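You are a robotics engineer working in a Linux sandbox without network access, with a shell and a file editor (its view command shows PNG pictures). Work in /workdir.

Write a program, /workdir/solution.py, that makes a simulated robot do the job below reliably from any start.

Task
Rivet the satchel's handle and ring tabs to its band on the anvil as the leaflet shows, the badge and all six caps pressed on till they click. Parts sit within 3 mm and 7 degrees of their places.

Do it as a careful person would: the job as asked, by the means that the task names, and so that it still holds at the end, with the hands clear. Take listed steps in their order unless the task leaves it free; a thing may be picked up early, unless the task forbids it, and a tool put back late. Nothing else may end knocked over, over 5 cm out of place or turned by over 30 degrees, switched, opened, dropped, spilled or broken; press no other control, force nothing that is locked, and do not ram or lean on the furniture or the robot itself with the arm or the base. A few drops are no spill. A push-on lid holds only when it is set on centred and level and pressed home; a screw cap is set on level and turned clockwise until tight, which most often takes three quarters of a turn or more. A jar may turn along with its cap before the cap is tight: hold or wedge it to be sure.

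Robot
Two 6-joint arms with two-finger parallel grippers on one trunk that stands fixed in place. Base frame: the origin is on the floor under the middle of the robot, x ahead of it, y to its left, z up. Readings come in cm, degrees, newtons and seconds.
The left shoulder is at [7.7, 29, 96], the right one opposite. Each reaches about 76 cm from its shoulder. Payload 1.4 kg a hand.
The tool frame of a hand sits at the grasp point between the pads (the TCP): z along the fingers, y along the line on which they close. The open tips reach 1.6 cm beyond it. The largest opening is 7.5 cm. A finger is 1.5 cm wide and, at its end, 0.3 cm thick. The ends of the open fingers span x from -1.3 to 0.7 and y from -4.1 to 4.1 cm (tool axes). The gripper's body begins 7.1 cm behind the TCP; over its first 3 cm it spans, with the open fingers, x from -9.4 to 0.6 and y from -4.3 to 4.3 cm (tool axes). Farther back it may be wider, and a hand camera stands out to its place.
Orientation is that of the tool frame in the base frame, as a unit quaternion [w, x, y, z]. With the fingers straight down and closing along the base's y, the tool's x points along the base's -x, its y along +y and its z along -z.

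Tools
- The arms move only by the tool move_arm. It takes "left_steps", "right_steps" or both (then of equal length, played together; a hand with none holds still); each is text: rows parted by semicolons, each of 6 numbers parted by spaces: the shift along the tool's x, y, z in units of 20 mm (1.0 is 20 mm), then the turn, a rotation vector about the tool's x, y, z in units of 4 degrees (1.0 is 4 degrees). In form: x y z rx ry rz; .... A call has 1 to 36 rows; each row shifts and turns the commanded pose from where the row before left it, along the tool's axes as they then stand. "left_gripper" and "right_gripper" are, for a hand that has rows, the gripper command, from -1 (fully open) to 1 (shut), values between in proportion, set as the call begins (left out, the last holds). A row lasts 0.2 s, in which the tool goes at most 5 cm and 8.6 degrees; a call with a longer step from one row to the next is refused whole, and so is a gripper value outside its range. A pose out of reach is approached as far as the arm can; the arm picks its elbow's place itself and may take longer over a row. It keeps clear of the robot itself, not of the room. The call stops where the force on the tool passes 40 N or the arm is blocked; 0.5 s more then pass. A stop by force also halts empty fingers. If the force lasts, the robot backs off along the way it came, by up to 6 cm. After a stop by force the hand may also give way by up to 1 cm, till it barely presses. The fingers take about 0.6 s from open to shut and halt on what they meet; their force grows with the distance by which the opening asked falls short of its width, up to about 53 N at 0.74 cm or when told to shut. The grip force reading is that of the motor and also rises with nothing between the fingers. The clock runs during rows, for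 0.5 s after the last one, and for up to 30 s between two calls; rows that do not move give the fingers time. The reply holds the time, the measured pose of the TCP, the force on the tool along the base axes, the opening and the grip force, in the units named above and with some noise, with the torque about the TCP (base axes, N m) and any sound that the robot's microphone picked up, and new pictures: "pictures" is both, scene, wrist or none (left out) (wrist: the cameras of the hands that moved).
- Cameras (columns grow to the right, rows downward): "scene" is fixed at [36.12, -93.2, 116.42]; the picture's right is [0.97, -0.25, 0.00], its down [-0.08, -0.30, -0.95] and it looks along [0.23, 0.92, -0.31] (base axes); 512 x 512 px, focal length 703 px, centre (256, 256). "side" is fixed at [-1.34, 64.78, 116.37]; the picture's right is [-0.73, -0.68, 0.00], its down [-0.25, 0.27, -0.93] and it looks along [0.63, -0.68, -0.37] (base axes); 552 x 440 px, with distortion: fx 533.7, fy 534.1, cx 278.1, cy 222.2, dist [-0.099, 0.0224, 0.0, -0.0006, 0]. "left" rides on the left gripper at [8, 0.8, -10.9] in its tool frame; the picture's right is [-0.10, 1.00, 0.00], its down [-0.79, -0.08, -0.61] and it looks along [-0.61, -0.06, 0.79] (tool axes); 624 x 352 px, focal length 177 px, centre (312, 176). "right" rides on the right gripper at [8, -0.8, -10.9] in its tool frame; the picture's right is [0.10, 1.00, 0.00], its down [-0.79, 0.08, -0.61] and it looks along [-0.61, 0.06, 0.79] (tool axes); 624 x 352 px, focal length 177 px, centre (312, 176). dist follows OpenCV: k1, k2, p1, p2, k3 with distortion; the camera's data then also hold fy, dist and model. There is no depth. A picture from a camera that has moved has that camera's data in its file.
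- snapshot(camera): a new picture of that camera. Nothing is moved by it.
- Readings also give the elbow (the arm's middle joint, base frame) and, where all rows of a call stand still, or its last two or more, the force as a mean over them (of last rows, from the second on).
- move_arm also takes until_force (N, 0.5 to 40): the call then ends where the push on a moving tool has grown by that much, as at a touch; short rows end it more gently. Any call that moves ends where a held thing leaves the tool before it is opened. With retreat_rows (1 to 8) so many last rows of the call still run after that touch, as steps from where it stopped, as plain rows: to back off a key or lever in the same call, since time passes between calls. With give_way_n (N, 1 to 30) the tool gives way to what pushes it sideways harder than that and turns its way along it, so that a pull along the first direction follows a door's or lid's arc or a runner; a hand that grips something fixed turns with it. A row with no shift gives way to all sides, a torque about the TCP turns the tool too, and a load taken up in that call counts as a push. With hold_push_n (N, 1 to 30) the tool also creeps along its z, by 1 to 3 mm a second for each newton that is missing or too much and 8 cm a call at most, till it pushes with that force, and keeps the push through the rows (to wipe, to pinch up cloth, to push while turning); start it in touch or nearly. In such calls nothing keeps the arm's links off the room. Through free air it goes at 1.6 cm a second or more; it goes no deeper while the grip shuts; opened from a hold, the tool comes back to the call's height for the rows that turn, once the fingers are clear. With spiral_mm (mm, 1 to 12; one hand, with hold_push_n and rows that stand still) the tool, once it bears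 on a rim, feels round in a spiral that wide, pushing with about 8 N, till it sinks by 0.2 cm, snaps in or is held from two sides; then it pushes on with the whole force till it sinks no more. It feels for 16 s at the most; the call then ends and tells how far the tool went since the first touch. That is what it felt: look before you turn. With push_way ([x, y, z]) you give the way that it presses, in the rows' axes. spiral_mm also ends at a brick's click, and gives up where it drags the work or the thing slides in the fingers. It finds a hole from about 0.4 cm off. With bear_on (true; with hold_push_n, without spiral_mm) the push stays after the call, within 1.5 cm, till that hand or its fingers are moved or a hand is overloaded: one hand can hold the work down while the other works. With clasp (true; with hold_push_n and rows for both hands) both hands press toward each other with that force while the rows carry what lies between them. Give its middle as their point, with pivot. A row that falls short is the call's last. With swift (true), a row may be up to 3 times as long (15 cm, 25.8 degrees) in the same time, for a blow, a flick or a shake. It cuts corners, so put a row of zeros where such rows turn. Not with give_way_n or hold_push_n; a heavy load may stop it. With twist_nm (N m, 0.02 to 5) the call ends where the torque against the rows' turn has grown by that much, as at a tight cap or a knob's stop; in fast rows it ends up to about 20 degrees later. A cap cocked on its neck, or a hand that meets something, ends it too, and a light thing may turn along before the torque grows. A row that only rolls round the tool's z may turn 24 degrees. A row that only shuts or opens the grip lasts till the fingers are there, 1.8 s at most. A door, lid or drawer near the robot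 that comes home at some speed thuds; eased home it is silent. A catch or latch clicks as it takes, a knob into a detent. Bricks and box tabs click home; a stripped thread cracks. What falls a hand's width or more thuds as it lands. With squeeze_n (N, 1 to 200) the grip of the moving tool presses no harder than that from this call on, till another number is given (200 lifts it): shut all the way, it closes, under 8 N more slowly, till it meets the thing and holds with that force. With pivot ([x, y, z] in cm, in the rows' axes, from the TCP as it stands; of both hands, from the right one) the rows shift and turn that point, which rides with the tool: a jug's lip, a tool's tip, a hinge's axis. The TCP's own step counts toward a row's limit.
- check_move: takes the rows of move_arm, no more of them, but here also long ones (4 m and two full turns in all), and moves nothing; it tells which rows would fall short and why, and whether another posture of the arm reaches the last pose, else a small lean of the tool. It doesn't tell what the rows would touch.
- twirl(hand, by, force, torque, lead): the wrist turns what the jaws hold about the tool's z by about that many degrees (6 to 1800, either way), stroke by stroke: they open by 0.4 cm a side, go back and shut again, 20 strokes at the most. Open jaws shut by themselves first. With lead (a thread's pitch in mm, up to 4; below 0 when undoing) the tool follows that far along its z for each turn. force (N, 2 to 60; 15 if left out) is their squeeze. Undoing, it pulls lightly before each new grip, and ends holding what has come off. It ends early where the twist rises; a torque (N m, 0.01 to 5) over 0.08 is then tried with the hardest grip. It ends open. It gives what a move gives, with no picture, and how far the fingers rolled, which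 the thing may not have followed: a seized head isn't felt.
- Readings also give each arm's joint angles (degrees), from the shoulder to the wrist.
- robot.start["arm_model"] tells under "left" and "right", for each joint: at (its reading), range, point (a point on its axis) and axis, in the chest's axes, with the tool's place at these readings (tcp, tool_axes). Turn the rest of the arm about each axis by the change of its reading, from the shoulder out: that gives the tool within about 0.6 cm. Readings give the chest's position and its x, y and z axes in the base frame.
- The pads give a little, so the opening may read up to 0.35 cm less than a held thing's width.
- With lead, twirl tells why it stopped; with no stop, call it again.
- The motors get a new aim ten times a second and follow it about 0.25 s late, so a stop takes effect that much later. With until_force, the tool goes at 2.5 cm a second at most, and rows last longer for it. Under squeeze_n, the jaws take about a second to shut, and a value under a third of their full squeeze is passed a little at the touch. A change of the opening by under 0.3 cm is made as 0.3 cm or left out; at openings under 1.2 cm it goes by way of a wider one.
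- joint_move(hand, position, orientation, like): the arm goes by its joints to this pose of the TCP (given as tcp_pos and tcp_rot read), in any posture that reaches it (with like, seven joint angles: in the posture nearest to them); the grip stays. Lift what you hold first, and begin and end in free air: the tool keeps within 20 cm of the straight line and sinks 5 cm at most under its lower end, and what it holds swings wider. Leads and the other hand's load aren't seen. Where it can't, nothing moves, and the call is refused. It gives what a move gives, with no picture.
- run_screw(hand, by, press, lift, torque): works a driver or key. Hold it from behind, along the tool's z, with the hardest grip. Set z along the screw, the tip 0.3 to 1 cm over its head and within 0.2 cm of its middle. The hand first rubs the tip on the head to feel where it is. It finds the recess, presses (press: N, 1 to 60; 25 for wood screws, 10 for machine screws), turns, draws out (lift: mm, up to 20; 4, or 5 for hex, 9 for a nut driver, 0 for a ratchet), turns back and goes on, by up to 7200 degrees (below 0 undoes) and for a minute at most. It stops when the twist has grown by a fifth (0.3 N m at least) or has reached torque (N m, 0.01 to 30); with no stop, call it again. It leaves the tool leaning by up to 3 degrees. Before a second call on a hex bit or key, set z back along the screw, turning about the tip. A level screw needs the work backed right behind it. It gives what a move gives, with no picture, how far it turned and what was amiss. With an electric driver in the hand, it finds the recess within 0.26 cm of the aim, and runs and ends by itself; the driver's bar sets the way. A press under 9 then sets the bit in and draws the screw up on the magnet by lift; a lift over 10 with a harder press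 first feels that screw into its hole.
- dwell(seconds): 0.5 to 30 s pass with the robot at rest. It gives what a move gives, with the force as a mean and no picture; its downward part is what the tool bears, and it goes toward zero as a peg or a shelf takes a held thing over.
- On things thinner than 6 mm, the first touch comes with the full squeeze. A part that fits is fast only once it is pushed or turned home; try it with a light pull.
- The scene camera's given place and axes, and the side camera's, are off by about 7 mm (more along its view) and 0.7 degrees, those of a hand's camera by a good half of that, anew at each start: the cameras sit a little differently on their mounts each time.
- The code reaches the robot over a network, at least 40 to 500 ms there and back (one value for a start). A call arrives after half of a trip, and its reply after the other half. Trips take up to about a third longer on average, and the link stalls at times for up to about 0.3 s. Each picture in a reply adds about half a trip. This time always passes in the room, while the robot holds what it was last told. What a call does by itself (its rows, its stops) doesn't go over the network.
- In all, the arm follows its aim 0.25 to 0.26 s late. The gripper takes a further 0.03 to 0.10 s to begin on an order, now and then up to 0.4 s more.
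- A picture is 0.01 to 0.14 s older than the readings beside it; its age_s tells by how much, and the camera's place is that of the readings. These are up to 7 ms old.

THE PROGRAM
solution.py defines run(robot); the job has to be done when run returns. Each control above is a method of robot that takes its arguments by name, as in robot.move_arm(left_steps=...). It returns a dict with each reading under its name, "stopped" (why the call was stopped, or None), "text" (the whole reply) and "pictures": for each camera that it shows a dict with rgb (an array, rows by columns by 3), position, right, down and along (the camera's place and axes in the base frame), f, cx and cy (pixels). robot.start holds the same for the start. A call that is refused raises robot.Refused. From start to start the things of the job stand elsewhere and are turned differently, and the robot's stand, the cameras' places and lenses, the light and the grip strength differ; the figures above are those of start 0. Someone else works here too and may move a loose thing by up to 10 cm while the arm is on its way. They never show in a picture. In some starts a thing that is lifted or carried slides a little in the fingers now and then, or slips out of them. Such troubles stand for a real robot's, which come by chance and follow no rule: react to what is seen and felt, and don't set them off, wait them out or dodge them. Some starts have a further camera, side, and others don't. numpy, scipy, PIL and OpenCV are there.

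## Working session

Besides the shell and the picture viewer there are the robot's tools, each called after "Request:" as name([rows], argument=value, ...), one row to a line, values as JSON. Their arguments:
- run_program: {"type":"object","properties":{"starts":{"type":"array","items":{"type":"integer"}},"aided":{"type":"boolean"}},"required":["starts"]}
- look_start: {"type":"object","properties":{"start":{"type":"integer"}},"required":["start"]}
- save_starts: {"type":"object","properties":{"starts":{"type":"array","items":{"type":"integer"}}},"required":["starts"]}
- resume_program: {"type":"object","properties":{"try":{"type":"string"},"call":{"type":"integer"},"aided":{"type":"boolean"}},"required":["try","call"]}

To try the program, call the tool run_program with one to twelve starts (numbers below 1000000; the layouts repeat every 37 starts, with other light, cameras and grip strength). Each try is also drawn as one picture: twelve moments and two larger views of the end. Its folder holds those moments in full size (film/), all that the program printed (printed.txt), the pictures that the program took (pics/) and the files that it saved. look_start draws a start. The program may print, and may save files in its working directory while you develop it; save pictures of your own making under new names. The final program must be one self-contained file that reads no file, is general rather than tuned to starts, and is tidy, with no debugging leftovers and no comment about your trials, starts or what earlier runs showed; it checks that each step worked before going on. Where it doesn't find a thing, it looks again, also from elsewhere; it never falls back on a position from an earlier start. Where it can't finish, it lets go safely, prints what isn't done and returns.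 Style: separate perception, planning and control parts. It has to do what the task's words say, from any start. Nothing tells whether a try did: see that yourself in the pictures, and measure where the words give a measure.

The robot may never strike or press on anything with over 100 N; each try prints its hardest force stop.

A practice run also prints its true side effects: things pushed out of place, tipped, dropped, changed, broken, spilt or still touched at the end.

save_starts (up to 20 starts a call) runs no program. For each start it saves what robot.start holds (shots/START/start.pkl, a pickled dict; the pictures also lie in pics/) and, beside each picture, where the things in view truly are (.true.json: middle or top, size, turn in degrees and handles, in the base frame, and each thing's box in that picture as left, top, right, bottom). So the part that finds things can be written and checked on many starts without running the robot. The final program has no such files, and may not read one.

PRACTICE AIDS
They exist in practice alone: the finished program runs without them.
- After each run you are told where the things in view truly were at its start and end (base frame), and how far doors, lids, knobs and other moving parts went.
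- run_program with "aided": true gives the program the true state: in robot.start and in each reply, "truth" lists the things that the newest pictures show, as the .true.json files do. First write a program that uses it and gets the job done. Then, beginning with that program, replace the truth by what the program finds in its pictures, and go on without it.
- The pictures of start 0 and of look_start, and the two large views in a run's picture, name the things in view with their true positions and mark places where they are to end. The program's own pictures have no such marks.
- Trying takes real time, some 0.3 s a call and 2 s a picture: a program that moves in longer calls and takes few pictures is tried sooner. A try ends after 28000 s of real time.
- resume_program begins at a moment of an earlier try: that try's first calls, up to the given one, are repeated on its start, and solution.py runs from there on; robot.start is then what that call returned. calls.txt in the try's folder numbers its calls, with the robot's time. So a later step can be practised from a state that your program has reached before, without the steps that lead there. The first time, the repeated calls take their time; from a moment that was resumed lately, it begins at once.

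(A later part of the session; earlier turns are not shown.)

```bash
cd /workdir && sed -n 195,340p src/20_camera.py
```

```text
        self.pose = guess.copy()
        self.holder = None  # the eye of the hand that holds it; the pose is then in the tool frame
        self.berth = None  # where it last stood as a loose part
        self.examined = False
        self.expect(spread)

    def expect(self, spread, about=None):
        """Takes the pose as the guess; the spread is along and round the axes of this frame, if one is given."""
        about = pose(self.place) if about is None else about
        lever = np.radians(np.cross(about[:3, 3] - self.place, np.eye(3)))
        moves = np.kron(np.eye(2), about[:3, :3].T) @ np.block([[np.eye(3), lever], [np.zeros((3, 3)), np.eye(3)]])
        self.guess, self.weights = self.pose.copy(), moves.T @ np.diag(np.maximum(spread, 1e-4) ** -2.0) @ moves

    @property
    def place(self):
        return self.pose[:3, 3]


class Sighting:
    """Where points of a body were found in a view, each measured along one picture direction;
    the noise of those that were not found is infinite."""

    def __init__(self, view, body, points, directions, pixels, noise):
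        self.view, self.body, self.points, self.directions = view, body, points, directions
        self.offsets = np.sum(directions * pixels, 1)
        self.noise = np.broadcast_to(noise, len(points))

    def linearise(self):
        """The misfit in pixels and its slopes by nudges of the camera and of the body."""
        view, body = self.view, self.body
        outer = view.fingers if body.holder is view.eye else np.eye(4)
        world = apply(outer @ body.pose, self.points)
        seen = apply(inverse(view.camera), world)
        misfit = np.sum(self.directions * view.pixels(seen), 1) - self.offsets
        depth = np.maximum(seen[:, 2:], 0.5)
        along = -np.sum(self.directions * seen[:, :2], 1, keepdims=True) / depth
        slope = (np.c_[self.directions, along] * view.focal / depth) @ view.camera[:3, :3].T
        by_camera = -np.c_[slope, np.radians(np.cross(world - view.camera[:3, 3], slope))]
        slope = slope @ outer[:3, :3]
        by_body = np.c_[slope, np.radians(np.cross(self.points @ body.pose[:3, :3].T, slope))]
        return misfit, by_camera * (body.holder is not view.eye), by_body

    def hits(self):
        """Which of the points were found where the body's pose puts them."""
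        return np.isfinite(self.noise) & (abs(self.linearise()[0]) < 1)


def adjust(sightings, bodies=(), views=(), eyes=(), tolerance=1.0, rounds=2):
    """Moves the given bodies, views and eyes to fit the sightings."""
    slots, size = {}, 0
    for item in (*bodies, *views, *eyes):
        width = len(Eye.SPREAD) if item in eyes else 6
        slots[item], size = np.arange(size, size + width), size + width
    prior = block_diag(*(body.weights for body in bodies), *[np.diag(View.SLACK ** -2.0)] * len(views),
                       *[np.diag(Eye.SPREAD ** -2.0)] * len(eyes))
    for _ in range(rounds):
        normal = prior.copy()
        gradient = prior @ np.concatenate([twist_between(b.guess, b.pose) for b in bodies]
                                          + [v.slack for v in views] + [e.errors for e in eyes])
        for sighting in sightings:
            view = sighting.view
            misfit, by_camera, by_body = sighting.linearise()
            blocks = [(slots[item], slope) for item, slope in (
                (sighting.body, by_body), (view, by_camera @ view.by_slack),
                (view.eye, by_camera @ view.by_errors)) if item in slots]
            if blocks:
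                index, slope = np.concatenate([b[0] for b in blocks]), np.hstack([b[1] for b in blocks])
                weight = sighting.noise ** -2.0 / (1 + (misfit / tolerance) ** 2)
                normal[np.ix_(index, index)] += slope.T @ (slope * weight[:, None])
                gradient[index] += slope.T @ (weight * misfit)
        step = -np.linalg.solve(normal, gradient)
        for body in bodies:
            body.pose = nudged(body.pose, step[slots[body]])
        for eye in eyes:
            eye.errors = eye.errors + step[slots[eye]]
        for view in views:
            view.slack = view.slack + step[slots[view]]
            view.update()


def gold_spots(view):
    """The middles of the gold patches that are about as big as a post or a cap."""
    gold = cv2.GaussianBlur(channel(view.raw / view.white, "gold"), (0, 0), 0.9)
    count, labels, boxes, _ = cv2.connectedComponentsWithStats((gold > 0.14).astype(np.uint8))
    spots = []
    for label in range(1, count):
        left, top, width, height, area = boxes[label]
        if area < 5 or max(width, height) > 60 or min(left, top) < 2:
            continue
        window = np.s_[top - 2:top + height + 2, left - 2:left + width + 2]
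        if view.clear[window].shape != (height + 4, width + 4) or not view.clear[window].all():
            continue
        patch = gold[window] * (labels[window] == label)
        weight = np.clip(patch / patch.max() * 2.5 - 0.5, 0, 1)
        rows, columns = np.indices(weight.shape)
        pixel = np.array([np.sum(weight * columns), np.sum(weight * rows)]) / weight.sum()
        pixel += [left - 2, top - 2]
        place = view.on_level(pixel, TABLE + 0.5)
        area = weight.sum() / view.scale(place) ** 2 / norm(view.rays(pixel))
        if patch.max() > 0.2 and 0.35 < area < 2.0 and 12 < place[0] < 82 and abs(place[1]) < 60:
            spots.append(pixel)
    return np.reshape(spots, (-1, 2))


def match_patterns(seen, known, reach):
    """Pairs points of two plane patterns that differ by a small shift, turn and scale."""
    seen, known = seen[:, 0] + 1j * seen[:, 1], known[:, 0] + 1j * known[:, 1]
    best, pairs = 0, []
    for a, b in zip(*np.nonzero(abs(seen[:, None] - known) < reach)):
        for scale, turn in itertools.product((0.92, 1, 1.08), np.radians(np.linspace(-1.2, 1.2, 7) * reach)):
            gaps = abs(((seen - seen[a]) * scale * np.exp(1j * turn) + known[b])[:, None] - known)
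            score = np.exp(-(gaps.min(1) / 1.2) ** 2).sum()
            if score > best:
                best = score
                pairs = [(i, j) for i, j in enumerate(gaps.argmin(1))
                         if gaps[i, j] < 1.5 and gaps[:, j].argmin() == i]
    return pairs if len(pairs) >= 3 else []


def calibrate_on_spots(views):
    """Finds the eyes' errors from how the small gold parts line up between views."""
    def sight(view, body, pixel):
        return Sighting(view, body, np.zeros((2, 3)), np.eye(2), np.array([pixel] * 2), 0.5)

    marks, sightings, done = [], [], []
    for view in views:
        view.update()
        pixels = gold_spots(view)
        known = sum(other.eye is view.eye for other in done)
        done.append(view)
        eyes = list({other.eye: 0 for other in done})
        pairs = []
        if marks and len(pixels):
            pairs = match_patterns(view.on_level(pixels, TABLE + 0.5), np.array([m.place for m in marks]),
                                   8.0 if known < 2 else 3.0)
        if pairs:
            adjust(sightings + [sight(view, marks[j], pixels[i]) for i, j in pairs], marks, done, eyes, 4.0, 4)
        for pixel in pixels:
            gaps = [norm(view.project(mark.place) - pixel) for mark in marks]
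            if not gaps or min(gaps) > 3 + 0.4 * view.scale(view.on_level(pixel, TABLE)):
                marks.append(Body(None, pose(view.on_level(pixel, TABLE + 0.45)), (5, 5, 0.3, 0, 0, 0)))
                gaps.append(0)
            sightings.append(sight(view, marks[np.argmin(gaps)], pixel))
        adjust(sightings, marks, done, eyes, 1.0, 2)
    adjust(sightings, marks, done, eyes, 0.7, 4)
    return marks, sightings
```

```bash
cd /workdir && cat src/24_scene.py src/25_scene.py src/26_survey.py
```

```text
def fit_fingers(eye, views):
    """Finds where the fingers are in the camera's axes, from their dark outlines."""
    fingers = Body(None, np.eye(4), [0.4] * 3 + [0.25] * 3)
    fingers.holder = eye
    for reach in (10, 6, 3, 2, 1.5):
        sightings = []
        for view in views:
            view.clear = np.ones_like(view.clear)
            fingers.shape = Shape("fingers", [Piece(solid, DARK) for solid in finger_solids(view.opening)[:4]])
            sightings.append(trace(view, fingers, reach))
            sightings[-1].noise = np.where(sightings[-1].points[:, 2] > -3, sightings[-1].noise, np.inf)
        adjust(sightings, [fingers], tolerance=reach / 2.5)
    eye.grip = eye.grip @ fingers.pose
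    for view in views:
        view.update()
        view.balance()


class Scene:
    """What is known to be where: fixtures, loose parts, and the parts already in their places."""

    def __init__(self):
        self.anvil = None
        self.fixtures, self.loose, self.placed = [], [], []
        self.hints = []  # places where a missing part may be

    @property
    def bench(self):
        """The frame of the table: under the anvil's middle, x away from the front edge, y along the anvil."""
        return self.anvil.pose @ pose(turn=-90 * Z)

    def bodies(self, *excepted):
        return [body for body in self.fixtures + self.loose + self.placed if body not in excepted]

    def standing(self, *excepted):
        return [body for body in self.bodies(*excepted) if body.holder is None]

    def supports(self):
        """The things on which a small part may lie."""
        return [self.anvil] + [body for body in self.standing() if body.shape in (BLOCK, RACK, STRIP, BAND)]

    def top(self):
        return max(apply(body.pose, body.shape.corners)[:, 2].max() for body in self.standing())

    def count(self, *shapes):
        return sum(body.shape in shapes for body in self.loose + self.placed)

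    def forget(self, body):
        for bodies in (self.loose, self.placed):
            if body in bodies:
                bodies.remove(body)

    def on_anvil(self, along=0.0, height=0.0, yaw=0.0):
        return self.anvil.pose @ pose((along, 0, ANVIL_TOP + height), yaw * Z)


class Watch:
    """The views of one approach, fitted together with everything that they show."""

    def __init__(self, scene, unsure=()):
        self.scene, self.views, self.sightings = scene, [], []
        self.free = scene.standing(scene.anvil, *unsure)
        for body in self.free:
            body.expect((0.12, 0.12, 0, 0, 0, 0 if body.shape in ROUND else 0.4))

    def add(self, view):
        blockers = self.scene.bodies()
        shown = [self.scene.anvil] + [
            body for body in self.free if body.holder is None and (
                body.shape.radius > 5 or view.shows(body.place) and view.scale(body.place) > 5.5)]
        self.views.append(view)
        for reach in (3, 2, 1.5):
            fresh = [trace(view, body, reach, blockers) for body in shown]
            fresh = [s for s in fresh if np.isfinite(s.noise).sum() > max(0.4 * len(s.points), 2)]
            shown = [sighting.body for sighting in fresh]
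            seen = [body for body in self.free if any(s.body is body for s in self.sightings + fresh)]
            adjust(self.sightings + fresh, seen, self.views, tolerance=reach / 2.5)
        self.sightings += fresh
        for body in seen:
            if body not in self.scene.placed:
                body.pose = body.guess
        return view


FLAT = (1, 1, 0, 0, 0, 4)  # the spread of a thing that stands on a known level

# How many there are of each of the larger parts, and the levels on which to look for them.
LARGE_PARTS = {BAND: (1, (RACK_TOP, 0)), STRIP: (1, (RACK_TOP, 0)), HANDLE: (1, (0,)),
               BADGE: (1, (STAND_TOP, 0)), TAB: (2, (0, BLOCK_TOP))}
HOLDERS = {BAND: RACK, STRIP: RACK, BADGE: STAND, TAB: BLOCK}

# The least sum of pattern score and outline match at which a thing counts as found.
MERITS = {ANVIL: 1.0, BLOCK: 1.2, BAND: 1.3, STRIP: 1.1, HANDLE: 1.0, BADGE: 1.3, TAB: 1.1}


def find_large(plan, shape, levels, scene):
    """The thing of this shape that the plan shows best, besides the known ones; None if there is none."""
    known = [body for body in scene.loose + scene.placed if body.holder is None]
    stands = [body for body in scene.fixtures if body.shape is HOLDERS.get(shape)]
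    for level in levels:
        merits = {}
        for score, guess in plan.search(shape, level, 3, known, stands * (level > 0)):
            if score > 0.2:
                body = Body(shape, guess, FLAT)
                merits[body] = score + refine(body, plan.views, scene.bodies(), (4, 3, 2))
        print('  cand', shape.name, level, [(b.place[:2].round(), round(float(m), 2)) for b, m in merits.items()])  #D
        if merits and max(merits.values()) > MERITS[shape]:
            return max(merits, key=merits.get)
        scene.hints += [body.place for body in merits if merits[body] > MERITS[shape] - 0.15]
    return None


def find_stand(body, views, scene):
    """Adds the rack or stand on which a part was found, if it is not known yet."""
    shape, height, sides = {BADGE: (STAND, STAND_TOP, [0]), BAND: (RACK, RACK_TOP, [-3.25, 3.25])}[body.shape]
    if body.place[2] > TABLE + 1 and all(other.shape is not shape for other in scene.fixtures):
        stands = [Body(shape, body.pose @ pose((0, side, -height)), FLAT) for side in sides]
        scene.fixtures.append(max(stands, key=lambda stand: refine(stand, views, scene.bodies(), (4, 3, 2))))


def find_missing_parts(scene, plan):
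    for shape, (count, levels) in LARGE_PARTS.items():
        for _ in range(count - scene.count(shape)):
            for body in filter(None, [find_large(plan, shape, levels, scene)]):
                scene.loose.append(body)
                if shape in (BADGE, BAND):
                    find_stand(body, plan.views, scene)


def find_missing_rivets(scene, plan):
    missing = 2 * len(POST_PLACES) - scene.count(*ROUND)
    if missing > 0:
        known = [body for body in scene.standing() if body.shape in ROUND]
        blockers = [body for body in scene.standing() if body.shape not in ROUND]
        found, doubtful = find_rivets(plan, scene.supports(), blockers, known)
        scene.loose += found[:missing]
        scene.hints += [body.place for body in doubtful]


def calibrate_on(bodies, views, blockers, reaches, marks=(), spots=()):
    """Fits the eyes' errors, the views and the bodies together."""
    eyes = list({view.eye: 0 for view in views})
    for reach in reaches:
        outlines = [trace(view, body, reach, blockers, noise=1) for view in views for body in bodies
                    if body.shape.radius > 5 or view.shows(body.place) and view.scale(body.place) > 6]
        adjust([*spots, *outlines], [*bodies, *marks], views, eyes, tolerance=reach / 3)


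def read_scene(views):
    """Calibrates the eyes on the views of a first survey, and finds the larger things on the table."""
    scene = Scene()
    for eye in {view.eye: 0 for view in views}:
        fit_fingers(eye, [view for view in views if view.eye is eye])
    marks, spots = calibrate_on_spots(views)
    scene.anvil = find_large(Plan(views, pose(TABLE * Z), (), 0.25, (22, -36), (76, 42)), ANVIL, [0], scene)
    if scene.anvil is None:
        raise Trouble("the anvil is not to be seen")
    scene.fixtures.append(scene.anvil)
    for view in views:
        view.eye.bench = scene.bench
        view.balance()
    calibrate_on([scene.anvil], views, [], (3, 2, 1.5), marks, spots)
    plan = Plan(views, scene.bench, [scene.anvil])
    scene.fixtures += filter(None, [find_large(plan, BLOCK, [0], scene)])
    find_missing_parts(scene, plan)
    calibrate_on([body for body in scene.bodies() if body.shape.radius > 5 and body.shape is not RACK],
                 views, scene.bodies(), (2, 1.5), marks, spots)
    for body in scene.loose:
        refine(body, views, scene.bodies(), (2, 1.5))
    return scene


def recalibrate(scene, views):
    """Improves the eyes' errors with everything that has been found since the first survey."""
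    bodies = [body for body in scene.bodies() if body.shape not in (RACK, STAND) and tilt_of(body.pose) < 5]
    for body in bodies:
        body.expect((1, 1, 0, 0, 0, 0 if body.shape in ROUND else 4))
    calibrate_on(bodies, views, scene.bodies(), (2, 1.5))


def take_stock(scene, views):
    """Looks in the views for all the parts that are missing."""
    if views:
        plan = Plan(views, scene.bench, [scene.anvil, *scene.placed])
        find_missing_parts(scene, plan)
        find_missing_rivets(scene, plan)


# How far a part that was put in its place may be from there: across, up and tilted.
LEEWAY = {POST: (0.25, 0.3, 8.5), CAP: (0.25, 0.2, 14), BADGE: (0.16, 0.2, 12), TAB: (0.25, 0.3, 7),
          STRIP: (0.5, 0.55, 8), BAND: (0.4, 0.45, 6), HANDLE: (0.4, 0.45, 6)}
YAW_LEEWAY = 4.5


def measure(body, home, views, blockers):
    """Fits the pose of a part that should be at home; tells whether it is there at all."""
    tilt = {POST: 15, CAP: 10, BADGE: 10, TAB: 5}.get(body.shape, 3)
    spread = (0.3, 0.3, 0.1 if body.shape is POST else 0.3, tilt, tilt, 0 if body.shape in ROUND else tilt)
    match = refine_from([shifted(home, height * Z) for height in (0, 0.5, 1.0)], body, views, blockers, spread, 0.6)
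    body.match = match  #D
    return match > 0.33


def sits_well(body, home, ends):
    """Whether a part is near enough to its home, also at these ends of it."""
    across, up, tilt = LEEWAY[body.shape]
    misses = apply(body.pose, ends) - apply(home, ends)
    return (norm(misses[:, :2]).max() < across and misses[:, 2].max() < up and tilt_of(body.pose) < tilt
            and (body.shape in ROUND or abs(twist_between(home, body.pose)[5]) < YAW_LEEWAY))


def measure_level(body, home, views, blockers):
    """Fits the pose of a part that is known to have the height and tilt of its home, if it shows well."""
    body.pose = levelled(body.pose, home)
    body.expect((0.2, 0.2, 0, 0, 0, 0 if body.shape in ROUND else 2))
    if refine(body, views, blockers, (2, 1.5)) < 0.35:
        body.pose = body.guess


def gleams(post, views):
    """Whether the upper half of a standing post is gold in all the views that show it well."""
    shaft = post.place + np.outer(np.linspace(0.65, 1.25, 5), Z)
    for view in views:
        if view.shows(shaft).all() and view.scale(post.place) > 8:
            asides = np.outer(np.linspace(-0.25, 0.25, 11), unit(np.cross(post.place - view.camera[:3, 3], Z)))
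            print('  gleam %.2f' % view.values("gold", view.project(shaft + asides[:, None])).mean(1).max(), end='')  #D
            if view.values("gold", view.project(shaft + asides[:, None])).mean(1).max() < 0.2:
                return False
    return True
```

```bash
cd /workdir && cat src/30_plan.py
```

```text
# =============================================================================================
# Planning
# =============================================================================================

TIP_CORNERS = np.array([-0.52, 0.7])  # the x of the two corners of a finger's tip
ALL_ROUND = range(0, 360, 15)

# The places from which the right hand surveys the table, each with its yaw, tilt and lean; the
# left hand takes their mirror images.
TOUR = [((30, -20, 96), 20, 0, 0), ((40, -10, 92), 10, 0, 0), ((48, -13, 89), 20, 14, 0), ((42, -10, 87), 70, 5, 0),
        ((43, -28, 88), 75, 5, 0), ((36, -18, 90), 30, 0, 24), ((36, -16, 89), 20, 0, -24), ((38, -17, 88), -45, 0, 0),
        ((26, -12, 88), 0, -8, 0), ((28, -30, 88), -10, 0, 0)]
PARKED = ((24, -42, 98), -20, 0, 0)


def station(eye, place, yaw, tilt, lean):
    """A pose that is given for the right hand, for this eye's hand."""
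    side = eye.kinematics.sign
    return pointing(np.multiply(place, (1, side, 1)), yaw * side, tilt, lean * side)


class Slot:
    """The place of one part: along the anvil, above its top, and the slots on whose parts it is
    centred. The badge and the caps stand proud of their places until they are pressed."""

    def __init__(self, shape, along, height, yaws, anchors=()):
        self.shape, self.along, self.yaws, self.anchors = shape, along, yaws, anchors
        self.proud = {BADGE: 0.14, CAP: 0.15}.get(shape, 0)
        self.height = height + self.proud
        self.ends = np.outer((-1, 1), X) * {STRIP: 12.1, BAND: 12.1, HANDLE: 9.6, BADGE: 1.1}.get(shape, 0)
        self.part, self.done = None, False

    def __str__(self):
        return "the %s at %.1f cm from the anvil's middle" % (self.shape.name, self.along)

    def goals(self, scene):
        return [scene.on_anvil(self.along, self.height, yaw) for yaw in self.yaws]

    def home(self, scene, near):
        """The goal that is turned most like a given pose, centred on the anchors as they stand."""
        goal = max(self.goals(scene), key=lambda goal: goal[:3, 0] @ near[:3, 0])
        if not self.anchors:
            return goal
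        offsets = np.array([slot.part.place - scene.on_anvil(slot.along)[:3, 3] for slot in self.anchors])
        levers = np.array([slot.along - self.along for slot in self.anchors])
        turn = np.degrees(levers @ offsets @ scene.anvil.pose[:3, 1] / max(levers @ levers, 1))
        return nudged(goal, np.r_[offsets.mean(0)[:2], 0, 0, 0, turn])


def leaflet_steps():
    """The slots in the order of the leaflet; those of one list are checked together."""
    posts = [Slot(POST, along, -DIMPLE_DEPTH, ALL_ROUND) for along in POST_PLACES]
    on_band = STRIP_THICKNESS + BAND_THICKNESS
    band = Slot(BAND, 0, STRIP_THICKNESS, (0, 180), posts)
    singles = [Slot(STRIP, 0, 0, (0, 180), posts), band, Slot(BADGE, 0, on_band, (0, 180), [band]),
               Slot(TAB, POST_PLACES[5], on_band, [0], posts[5:]), Slot(TAB, POST_PLACES[0], on_band, [180], posts[:1]),
               Slot(HANDLE, 0, on_band, (0, 180), posts[1:5]),
               *(Slot(CAP, post.along, on_band + FOOT_THICKNESS, ALL_ROUND, [post]) for post in posts[::-1])]
    return [posts[:2:-1], posts[:3], *([slot] for slot in singles)]


class Grasp:
    """A pose of the fingers on a part, the width that they hold, and how far they open for it."""

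    def __init__(self, fingers, width, opening, cost=0.0):
        self.fingers, self.width, self.opening, self.cost = fingers, width, opening, cost
        self.point_in_part = apply(fingers, FINGER_END * Z)


def pinch(point, yaw, tilt, pad_x, pad_height=0.0, lean=0.0):
    """The pose of fingers that have this point of their pads at the given point."""
    return pointing(point, yaw, tilt, lean) @ pose((-pad_x, 0, pad_height - FINGER_END))


def corner_drop(pad_x, tilt):
    """How far the lowest corner of tilted fingertips is below this point of their ends."""
    return np.max((TIP_CORNERS - pad_x) * np.sin(np.radians(tilt)))


def pinch_down_to(level, along, yaw, tilt, lean=0.0, pad_x=None):
    """The pose of fingers whose lowest corner is on this level, beside the given x."""
    pad_x = np.interp(tilt, (-15, 5), (0.0, 0.35)) if pad_x is None else pad_x
    return pinch((along, 0, level + corner_drop(pad_x, tilt)), yaw, tilt, pad_x, 0, lean)


def tilt_cost(tilt):
    return ((tilt - 5) / 30) ** 2 + max(tilt - 45, -20 - tilt, 0) / 3


@functools.cache
def grasps_of(shape):
    """The ways to hold a part for putting it in its place."""
    tilts = np.r_[-34, -30:51:5, 53]
    if shape is POST:
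        return [Grasp(pinch_down_to(level, 0, yaw, tilt), 0.36, 1.8, cost + tilt_cost(tilt))
                for yaw in ALL_ROUND for tilt in tilts for level, cost in ((0.75, 0), (1.05, 5))]
    if shape is CAP:
        return ([Grasp(pinch_down_to(0.14, 0, yaw, tilt), 1.14, 2.3, tilt_cost(tilt))
                 for yaw in ALL_ROUND for tilt in tilts]
                + [Grasp(pinch_down_to(0.1, 0, yaw, tilt, 0, pad_x), 1.14, 1.9, 3 + tilt_cost(tilt))
                   for yaw in ALL_ROUND for tilt, pad_x in ((20, -0.4), (30, -0.15), (40, 0.05))])
    if shape in (STRIP, BAND):
        width = np.ptp(shape.corners[:, 1])
        return [Grasp(pinch_down_to(-0.45 - 0.03 * abs(lean), along, yaw, tilt, lean), width, width + 1.4,
                      tilt_cost(tilt) + (along / 5) ** 2 + abs(lean) / 2)
                for yaw in (0, 180) for tilt in tilts[4:-1] for along in np.arange(-11, 11.1) for lean in (0, -7, 7, -14, 14)]
    if shape is HANDLE:
        return [Grasp(pinch((0, 0, 4.46), yaw, tilt, 0, 0.9, lean), 1.72, 3.6, tilt_cost(tilt) + (lean / 20) ** 2)
                for yaw in (0, 180) for tilt in tilts for lean in np.arange(-60, 61, 7.5)]
    if shape is TAB:
        return ([Grasp(pinch((RING, 0, 1.7), yaw, tilt, 0.1), 0.34, 1.8, tilt_cost(tilt))
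                 for yaw in (-90, 90) for tilt in tilts]
                + [Grasp(pinch_down_to(0.45, RING, yaw, tilt), 3.0, 4.4, 1 + tilt_cost(tilt))
                   for yaw in (0, 180) for tilt in tilts])
    return [Grasp(pinch_down_to(0.08, 0, yaw, tilt), width, width + 1.4, cost + tilt_cost(tilt))
            for yaws, width, cost in (((0, 180), 1.76, 0), ((-90, 90), 3.92, 3)) for yaw in yaws for tilt in tilts]


def fallen_grasps(body, turns=(-90, 90)):
    """The ways to hold a fallen post or cap by its head; unless other turns are given, across the
    head, for turning it about its y axis."""
    middle = apply(body.pose, (0, 0, POST_HEAD / 2 if body.shape is POST else 0.42))
    rise = middle[2] - max(apply(body.pose, body.shape.corners)[:, 2].min(), TABLE) - 0.12
    grasps = []
    for yaw, tilt in itertools.product(heading(body.pose[:3, 1]) + np.array(turns), range(-27, 52, 6)):
        pad_x = np.interp(tilt, (-27, 45), (0.05, 0.3))
        pad_height = (rise - corner_drop(pad_x, tilt)) / np.cos(np.radians(tilt))
        grasps.append(Grasp(inverse(body.pose) @ pinch(middle, yaw, tilt, pad_x, pad_height), 1.12, 2.4))
    return grasps


@functools.cache
def pushes_on(shape):
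    """The ways to set the fingertips on the top of a part."""
    top = shape.corners[:, 2].max() * Z
    return [Grasp(pinch(top, yaw, tilt, np.interp(tilt, (4, 16), (0.1, 0.6))), 0.3, 0.3, (tilt / 10) ** 2)
            for yaw in ALL_ROUND for tilt in range(0, 49, 4)]


def clearance(shape, placed, obstacles):
    """The least gap between a shape at a pose and the obstacles, up to 1.5 cm."""
    edges = apply(placed, shape.edges)
    gap = 1.5
    for body in obstacles:
        near = edges[norm(edges - apply(body.pose, body.shape.middle)) < body.shape.radius + 1.5]
        if len(near):
            gap = min(gap, body.shape.distance(apply(inverse(body.pose), near)),
                      shape.distance(apply(inverse(placed) @ body.pose, body.shape.edges)))
    return gap


def clearance_above(shape, placed, obstacles):
    """As clearance, also on the way down to that pose."""
    return min(clearance(shape, shifted(placed, rise * Z), obstacles) for rise in (0, 1.3, 3))


class Transfer:
    """One carry of a part: the hand, its grasp, and the poses at which it takes and leaves the part."""

    def __init__(self, eye, grasp, start, goal, cost):
        self.eye, self.grasp, self.start, self.goal, self.cost = eye, grasp, start, goal, cost


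class Planner:
    """Chooses hands, grasps, stopovers and viewpoints that suit the arms and keep clear of things."""

    FRONT, BACK, LEFT = -20, 19, 34  # how far the table is free, in the frame of the bench

    def __init__(self, scene, eyes):
        self.scene, self.eyes = scene, eyes

    def strain(self, eye, fingers):
        """How awkward each of these poses is for the arm; infinite where it is out of reach."""
        kinematics = eye.kinematics
        cost = 0
        for rise in (0, 2.5):
            joints = kinematics.joints(shifted(fingers, rise * Z - eye.errors[16:])) - eye.errors[:6]
            room = kinematics.margins(joints) - [5, 5, 7, 4, 4, 4]
            tight = np.maximum(1 - room / [15, 15, 49, 15, 15, 15], 0) ** 2 @ [1, 1, 3.8, 1, 1, 1]
            folded = np.sum(np.maximum((joints[..., [0, 2]] - [60, 135]) / 12, 0) ** 2, -1)
            gap = kinematics.trunk_gap(shifted(fingers, rise * Z))
            near_trunk = 4 * np.maximum(1 - gap / 4, 0) ** 2
            cost = cost + np.where((room.min(-1) > 0) & (gap > 0.5), tight + folded + near_trunk, np.inf)
        corners = gripper(2.0).outermost
        fingers = inverse(self.scene.bench) @ fingers
        x, y, z = np.moveaxis(fingers[..., :3, :3] @ corners.T + fingers[..., :3, 3:], -2, 0)
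        cost += 2 * np.maximum(x - self.BACK - 0.3 * z, 0).max(-1) + 0.2 * np.maximum(y - self.LEFT - z, 0).max(-1)
        return np.where(np.all(z > np.interp(FINGER_END - corners[:, 2], (0, 6), (0.06, 0.45)), -1), cost, np.inf)

    def strains(self, eye, places, holds, place_costs=0):
        """The strain of each hold on a part at each of these poses."""
        strains = np.reshape([self.strain(eye, place @ holds) for place in places], (len(places), len(holds)))
        return strains + np.reshape(place_costs, (-1, 1))

    def transfers(self, start, goals, grasps, obstacles, goal_costs=0):
        """Yields the ways to carry a part from start to one of the goals, about the best first."""
        crowdings = {}

        def crowding(fingers, opening):
            key = opening, fingers.round(2).tobytes()
            if key not in crowdings:
                gap = clearance_above(gripper(round(opening, 1)), fingers, obstacles)
                crowdings[key] = 6 * max(1 - gap / 0.6, 0) ** 2 + 20 * (gap < 0.02) if gap > -0.15 else np.inf
            return crowdings[key]

        @functools.cache
        def blindness(eye, grasp):
            cameras = [shifted(start @ grasp.fingers @ inverse(eye.grip), rise * Z)[:3, 3] for rise in (1.2, 3)]
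            spot = apply(start, [grasp.point_in_part])
            return sum(3 * any(body.shape.hides(body.pose, camera, spot, 0.3)[0] for body in obstacles
                               if body.shape in (HANDLE, TAB, ANVIL, BADGE, BAND, STRIP)) for camera in cameras)

        options = []
        holds = np.array([grasp.fingers for grasp in grasps])
        for eye in self.eyes:
            costs = self.strain(eye, start @ holds) + [grasp.cost for grasp in grasps]
            usable = np.flatnonzero(np.isfinite(costs))
            costs = costs[usable] + self.strains(eye, goals, holds[usable], goal_costs)
            options += [(costs[k, j], eye, grasps[usable[j]], goals[k]) for k, j in np.argwhere(np.isfinite(costs))]
        options.sort(key=lambda option: option[0])
        waiting = []
        for cost, eye, grasp, goal in options:
            while waiting and waiting[-1].cost <= cost:
                yield waiting.pop()
            cost += crowding(start @ grasp.fingers, grasp.opening)
            if np.isfinite(cost):
                cost += crowding(goal @ grasp.fingers, grasp.width + 0.3) + blindness(eye, grasp)
            if np.isfinite(cost):
                waiting = sorted([*waiting, Transfer(eye, grasp, start, goal, cost)], key=lambda transfer: -transfer.cost)
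        yield from reversed(waiting)

    def prospects(self, starts, goals, grasps, goal_costs=0):
        """The cost of the best transfer from each of the starts, leaving obstacles aside."""
        holds = np.array([grasp.fingers for grasp in grasps])
        return np.min([(self.strains(eye, starts, holds) + [grasp.cost for grasp in grasps]
                        + self.strains(eye, goals, holds, goal_costs).min(0, initial=np.inf)).min(1)
                       for eye in self.eyes], 0)

    def free_spots(self, body, count=6):
        """Places on the bare table in front of the anvil, apart from each other, with the most room round them."""
        spots = apply(self.scene.bench, [(-x, y, 0) for x in range(6, 17, 2) for y in range(-18, 19, 2)])
        others = np.vstack([apply(other.pose, other.shape.edges) for other in self.scene.standing(body)])
        room = np.array([min(norm((others - spot)[:, :2]).min(), 6) for spot in spots]) - 0.01 * norm(spots - body.place)
        chosen = []
        for _ in range(count):
            chosen.append(spots[room.argmax()])
            room[norm(spots - chosen[-1]) < 7] = -np.inf
        return chosen

    def rests(self, body, tilts=(0,), drops=(0,)):
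        """Poses in which a part can be let go, and their costs: on the bare table or, for the long
        flat parts, across the block, where their ends can be taken again."""
        poses, costs = [], []
        blocks = [other for other in self.scene.fixtures if other.shape is BLOCK and body.shape in (STRIP, BAND)]
        others = self.scene.standing(body, *blocks)
        flats = ([block.pose @ pose((0, y, BLOCK_TOP), yaw * Z)
                  for block in blocks for y in (0, -4, 4) for yaw in (0, -15, 15, 180, 165, 195)]
                 or [pose(spot, yaw * Z) for spot in self.free_spots(body) for yaw in ALL_ROUND])
        for flat in flats:
            front = apply(inverse(self.scene.bench) @ flat, body.shape.corners)[:, 0].min()
            gap = clearance(body.shape, flat, others)
            if gap > 0.15 if blocks else gap > 1.0 and front > self.FRONT:
                for tilt, drop in itertools.product(tilts, drops):
                    turn = pose(turn=tilt * Y)
                    poses.append(flat @ shifted(turn, (drop - apply(turn, body.shape.corners)[:, 2].min()) * Z))
                    costs.append(((tilt - min(tilts)) / 18) ** 2 + 3 * drop)
        return poses, costs

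    def deliveries(self, body, goals):
        """Yields the ways to carry an upright part straight to one of the goals."""
        return self.transfers(body.pose, goals, grasps_of(body.shape), self.scene.standing(body))

    def stopovers(self, body, goals):
        """Yields the ways to carry a part to a place from which it gets to one of the goals more easily."""
        rests, _ = self.rests(body)
        grasps = grasps_of(body.shape)
        return self.transfers(body.pose, rests, grasps, self.scene.standing(body), self.prospects(rests, goals, grasps))

    def returns(self, body, start, grasps):
        """Yields the ways to put a part back where it came from, or else on the bare table."""
        rests, costs = self.rests(body)
        return self.transfers(start, [body.berth, *rests], grasps, self.scene.standing(body), [-3, *costs])

    def rightings(self, body):
        """Yields the ways to turn a fallen post or cap onto its base or, if it stands on its top,
        onto its side; after them the ways to lay it where that can be done."""
        tilt, obstacles = tilt_of(body.pose), self.scene.standing(body)
        rests, costs = self.rests(body, (96, 102, 108, 114) if tilt > 140 else (0, 12, 24, 34), (0.05, 0.2, 0.35))
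        spins = [Body(body.shape, body.pose @ pose(turn=spin * Z)) for spin in (range(0, 360, 30) if tilt > 170 else [0])]
        yield from heapq.merge(*(self.transfers(spun.pose, rests, fallen_grasps(spun), obstacles, costs) for spun in spins),
                               key=lambda transfer: transfer.cost)
        layings, _ = self.rests(body, [tilt], [0.05])
        grasps = fallen_grasps(body, (-90, 90, 0, 180) if body.shape is CAP else (-90, 90, -70, 70, -110, 110))
        prospects = self.prospects(layings, rests, fallen_grasps(body), costs)
        yield from self.transfers(body.pose, layings, grasps, obstacles, prospects)

    def in_the_way(self):
        """The loose parts that the band would cover or touch on the anvil."""
        inward = inverse(self.scene.anvil.pose)
        return [body for body in self.scene.loose if body.shape in (CAP, TAB)
                and np.all(abs(apply(inward @ body.pose, body.shape.edges))[:, :2] < (15.5, 3.0), 1).any()]

    def sweep_places(self):
        """Places from whose near views the whole table round the anvil is seen."""
        return [apply(self.scene.bench, (x, y, 0)) for x, y in (
            (-12, 22), (10, 22), (10, 8), (-12, 8), (-12, -8), (10, -8), (10, -24), (-12, -24))]

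    def lookout(self, place):
        """The point over a place at which to look so that the hand keeps above whatever may be there."""
        height = 1.5 if self.scene.count(HANDLE) else 5.5
        return np.r_[place[:2], max(TABLE + height, level_at(place, self.scene.supports()) + 0.5)]

    def view_poses(self, eye, place, apart_from, extra_cost):
        """Yields poses from which a camera sees a place closely, and from other sides than the given views."""
        stances = list(itertools.product(ALL_ROUND, range(-20, 51, 10), (1.5, 3.5, 6), (0, 4)))
        poses = np.array([pose(place, yaw * Z) @ pointing((beyond, 0, 4.6 - 0.02 * tilt + rise), 0, tilt)
                          for yaw, tilt, beyond, rise in stances])
        cameras = poses @ inverse(eye.grip)
        sights = place - cameras[:, :3, 3]
        costs = extra_cost + self.strain(eye, poses) + (norm(sights) / 9) ** 2 + 4 * unit(sights)[:, 2] ** 2
        costs += [0.3 * max(-tilt, tilt - 40, 0) for _, tilt, _, _ in stances]
        costs[dot(unit(sights), cameras[:, :3, 2]) < 0.82] = np.inf
        for view in apart_from:
            costs += 8 * np.maximum(unit(sights * [1, 1, 0]) @ unit((place - view.camera[:3, 3]) * [1, 1, 0]), 0) ** 2
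        obstacles = self.scene.standing()
        for k in np.argsort(costs):
            if np.isfinite(costs[k]) and clearance_above(LOOKING_HAND, poses[k], obstacles) > 1.2:
                yield costs[k], eye, poses[k]
```

```bash
cd /workdir && cat src/40_arm.py
```

```text
# =============================================================================================
# Control
# =============================================================================================


class Arm:
    """Moves one arm. Targets are true poses of the fingers; the aim is what the motors are told."""

    COMPLIANCE = np.array([0.65, 0.65, 0.67, 4.9, 4.7, 4.7])  # degrees per N m
    BACKLASH = np.array([0.11, 0, 0, 0, 0, 0])  # of the joints that no weight holds to one side

    def __init__(self, robot, hand):
        self.robot, self.hand = robot, hand
        self.eye = Eye(hand, robot.start)
        self.kinematics = self.eye.kinematics
        self.drift = np.zeros(6)  # the slack of the joints in the latest picture
        self.joints = self.kinematics.joints(read_tool(robot.start, hand))
        self.snaps = 0
        self.note(robot.start)
        self.aim = self.kinematics.tool(self.joints)

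    def note(self, reply):
        self.reply = reply
        motors = self.kinematics.joints(read_tool(reply, self.hand))
        self.eye.lash = np.clip(self.joints - motors, -self.BACKLASH, self.BACKLASH)
        self.joints = motors + self.eye.lash
        self.opening = reply[self.hand + "_grip_width"]
        self.force = np.array(reply.get(self.hand + "_mean force", reply[self.hand + "_ft_force"]))
        self.snaps += any(line.startswith("heard") and ("snap" in line or "click" in line)
                          for line in reply.get("text", "").splitlines())

    @property
    def fingers(self):
        return self.eye.fingers(self.joints + self.drift)

    def command(self, target):
        """The aim at which an arm without friction would have its fingers at the target."""
        return self.kinematics.tool(self.eye.joints_for(target) - self.drift)

    def row(self, aim):
        """The row that takes the aim there, rounded as the robot rounds it."""
        step = inverse(self.aim) @ aim
        shift, turn = step[:3, 3].round(2), turn_of(step).round(2)
        if max(norm(shift), norm(turn)) < 0.025:
            return "0 0 0 0 0 0"
        self.aim = self.aim @ pose(shift, turn)
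        return " ".join("%g" % value for value in np.r_[shift / 2, turn / 4])

    def play(self, aims, rest=2, opening=None, look=False, **options):
        """Plays the aims, one a row, and rests for some rows; tells whether all were played."""
        aims = [*aims, *[aims[-1] if aims else self.aim] * rest]
        if opening is not None:
            options[self.hand + "_gripper"] = float(np.clip(1 - opening / 3.75, -1, 1))
        for first in range(0, len(aims), 36):
            if look and first + 36 >= len(aims):
                options["pictures"] = "wrist"
            start = self.aim
            options[self.hand + "_steps"] = ";".join(self.row(aim) for aim in aims[first:first + 36])
            try:
                self.note(self.robot.move_arm(**options))
            except self.robot.Refused as refusal:
                self.aim = start
                raise Trouble("a move was refused: %s" % refusal)
            if self.reply["stopped"] or "out of reach" in self.reply["text"]:
                self.follow()
                return False
        return True

    def follow(self, gain=1.0):
        """Counts the aim as being where the arm is, so that later moves make up for its lag."""
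        self.aim = nudged(self.aim, gain * twist_between(self.aim, self.kinematics.tool(self.joints)))

    def line(self, start, end, pace=1.0):
        """Aims that lead from start to end in a straight line; pace is in cm a row."""
        twist = twist_between(start, end)
        count = int(max(norm(twist[:3]) / pace, norm(twist[3:]) / 7.5)) + 1
        return [nudged(start, twist * (k + 1) / count) for k in range(count)]

    def raised(self, aim, floor, corners):
        """The aim lifted until these corners of the tool frame are above the floor, drawn in if
        that is out of reach, and kept off the trunk."""
        lowest = apply(self.eye.fingers(self.kinematics.joints(aim)), corners)[:, 2].min()
        aim = shifted(aim, max(floor - lowest, 0) * Z)
        inward = unit((self.kinematics.base - aim[:3, 3]) * [1, 1, 0])
        for _ in range(40):
            if self.kinematics.joints(aim)[2] < 30:
                aim = shifted(aim, 0.25 * inward)
            elif self.kinematics.trunk_gap(aim) < 2:
                aim = shifted(aim, (0.25, 0, 0.15))
            else:
                break
        return aim

    def route(self, start, end, floor, corners):
        """Aims that lead up, across with all joints turning evenly, and down."""
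        twist = twist_between(start, end)
        if norm(twist[:2]) < 1.5 and norm(twist[3:]) < 8:
            return self.line(start, end)
        first, last = self.kinematics.joints(start), self.kinematics.joints(end)
        count = int(max(norm(twist[:3]) / 3, norm(twist[3:]) / 6, abs(last - first).max() / 6)) + 2
        across = [self.raised(self.kinematics.tool(joints), floor, corners) for joints in np.linspace(first, last, count)]
        aims = self.line(start, across[0], 2.0) + across[:1]
        for aim in across[1:] + across[-1:]:
            aims += self.line(aims[-1], aim, 4.5)
        return aims + self.line(aims[-1], end, 1.5)

    def travel(self, target, floor, corners, **options):
        """Goes to the target by way of the floor; the fingers open or shut only once they are up there."""
        up = self.raised(self.aim, floor, corners)
        if abs(options.get("opening", self.opening) - self.opening) > 0.5 and up[2, 3] > self.aim[2, 3] + 1:
            self.play(self.line(self.aim, up, 2.0), rest=0)
        if not self.play(self.route(self.aim, self.command(target), floor, corners), **options):
            print('TRAVEL', said(self))  #D
            raise Trouble("the %s arm was stopped on its way" % self.hand)

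    def can_travel(self, targets, floor, corners):
        """Whether the robot would let the arm travel to these targets, one after the other."""
        start, rows = self.aim, []
        for target in targets:
            aims = self.route(self.aim, self.command(target), floor, corners)
            rows += [self.row(aims[k]) for k in np.unique(np.linspace(0, len(aims) - 1, 14).round().astype(int))]
        self.aim = start
        text = self.robot.check_move(**{self.hand + "_steps": ";".join(rows)})["text"]
        if "short" in text: print('  refused', self.hand, text[:150])  #D
        return "short" not in text

    def reach(self, target, gain=0.0, pace=0.5, **options):
        """Goes straight to the target, making up for this share of the present lag."""
        self.follow(gain)
        return self.play(self.line(self.aim, self.command(target), pace), **options)

    def settle(self, target, across, height=0.08, tries=8):
        """Shifts about until the fingertips are near their place at the target, or meet something;
        returns how far they are from there."""
        for attempt in range(tries + 1):
            error = apply(self.fingers, FINGER_END * Z) - apply(target, FINGER_END * Z)
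            slack = 1 + 0.1 * attempt
            near = norm(error[:2]) < across * slack and abs(error[2]) < height * slack
            if near or attempt == tries or norm(self.force) > 7:
                return norm(error)
            self.reach(target, 0.5)

    def lift(self, height, **options):
        return self.play(self.line(self.aim, shifted(self.aim, height * Z), 0.5), **options)

    def grip(self, opening, squeeze=200, **options):
        """Shuts or opens the fingers and gives them time."""
        self.play([], rest=8 if opening == 0 else 4, opening=opening, squeeze_n=squeeze, **options)

    def pushing(self, target, point, force):
        """The aim at which the fingers stay at the target while they push down on a point."""
        joints = self.eye.joints_for(target) - self.drift
        _, axes, pivots = self.kinematics.chain(joints)
        torques = np.cross(axes, point - self.eye.errors[16:] - pivots) @ (-0.01 * force * Z)
        return self.kinematics.tool(joints + self.COMPLIANCE * torques)

    def touch(self, target, point, force, clear=0.3, **options):
        """Hops onto the target and leans lightly on a point there. The aim hops much higher than
        the fingers do, as friction holds them back both ways. Tells whether that went smoothly."""
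        top, above, down = (self.command(shifted(target, height * Z)) for height in (clear + 1.1, clear, 0))
        rise = shifted(self.aim, max(top[2, 3] - self.aim[2, 3], 0) * Z)
        return self.play([*self.line(self.aim, rise, 0.8), *self.line(rise, top, 0.5), *self.line(top, above, 0.6),
                          *self.line(above, down, 0.2), *self.line(down, self.pushing(target, point, force), 0.3)],
                         **options)

    def press(self, target, point, force):
        """Leans on a point, pushes briefly with this force and eases off; tells whether it snapped."""
        snaps, aims = self.snaps, [self.aim]
        for each in (*np.arange(3, min(force, 20), 3), force, force, force / 2, force / 4, 2):
            aims += self.line(aims[-1], self.pushing(target, point, each), 3.5)
        self.play(aims[1:], squeeze_n=200)
        print('   press', force, self.fingers[:3, 3] - target[:3, 3], self.force, said(self))  #D
        return self.snaps > snaps

    def allow_for(self, error):
        """Makes later moves end less far by this twist, as far as it is level and small."""
        limits = np.array([0.2, 0.2, 0, 0, 0, 0.6])
        self.aim = nudged(self.aim, np.clip(error, -limits, limits))

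    def view(self):
        if self.hand not in self.reply["pictures"]:
            self.play([], rest=1, look=True)
        return View(self.eye, self.reply)
```

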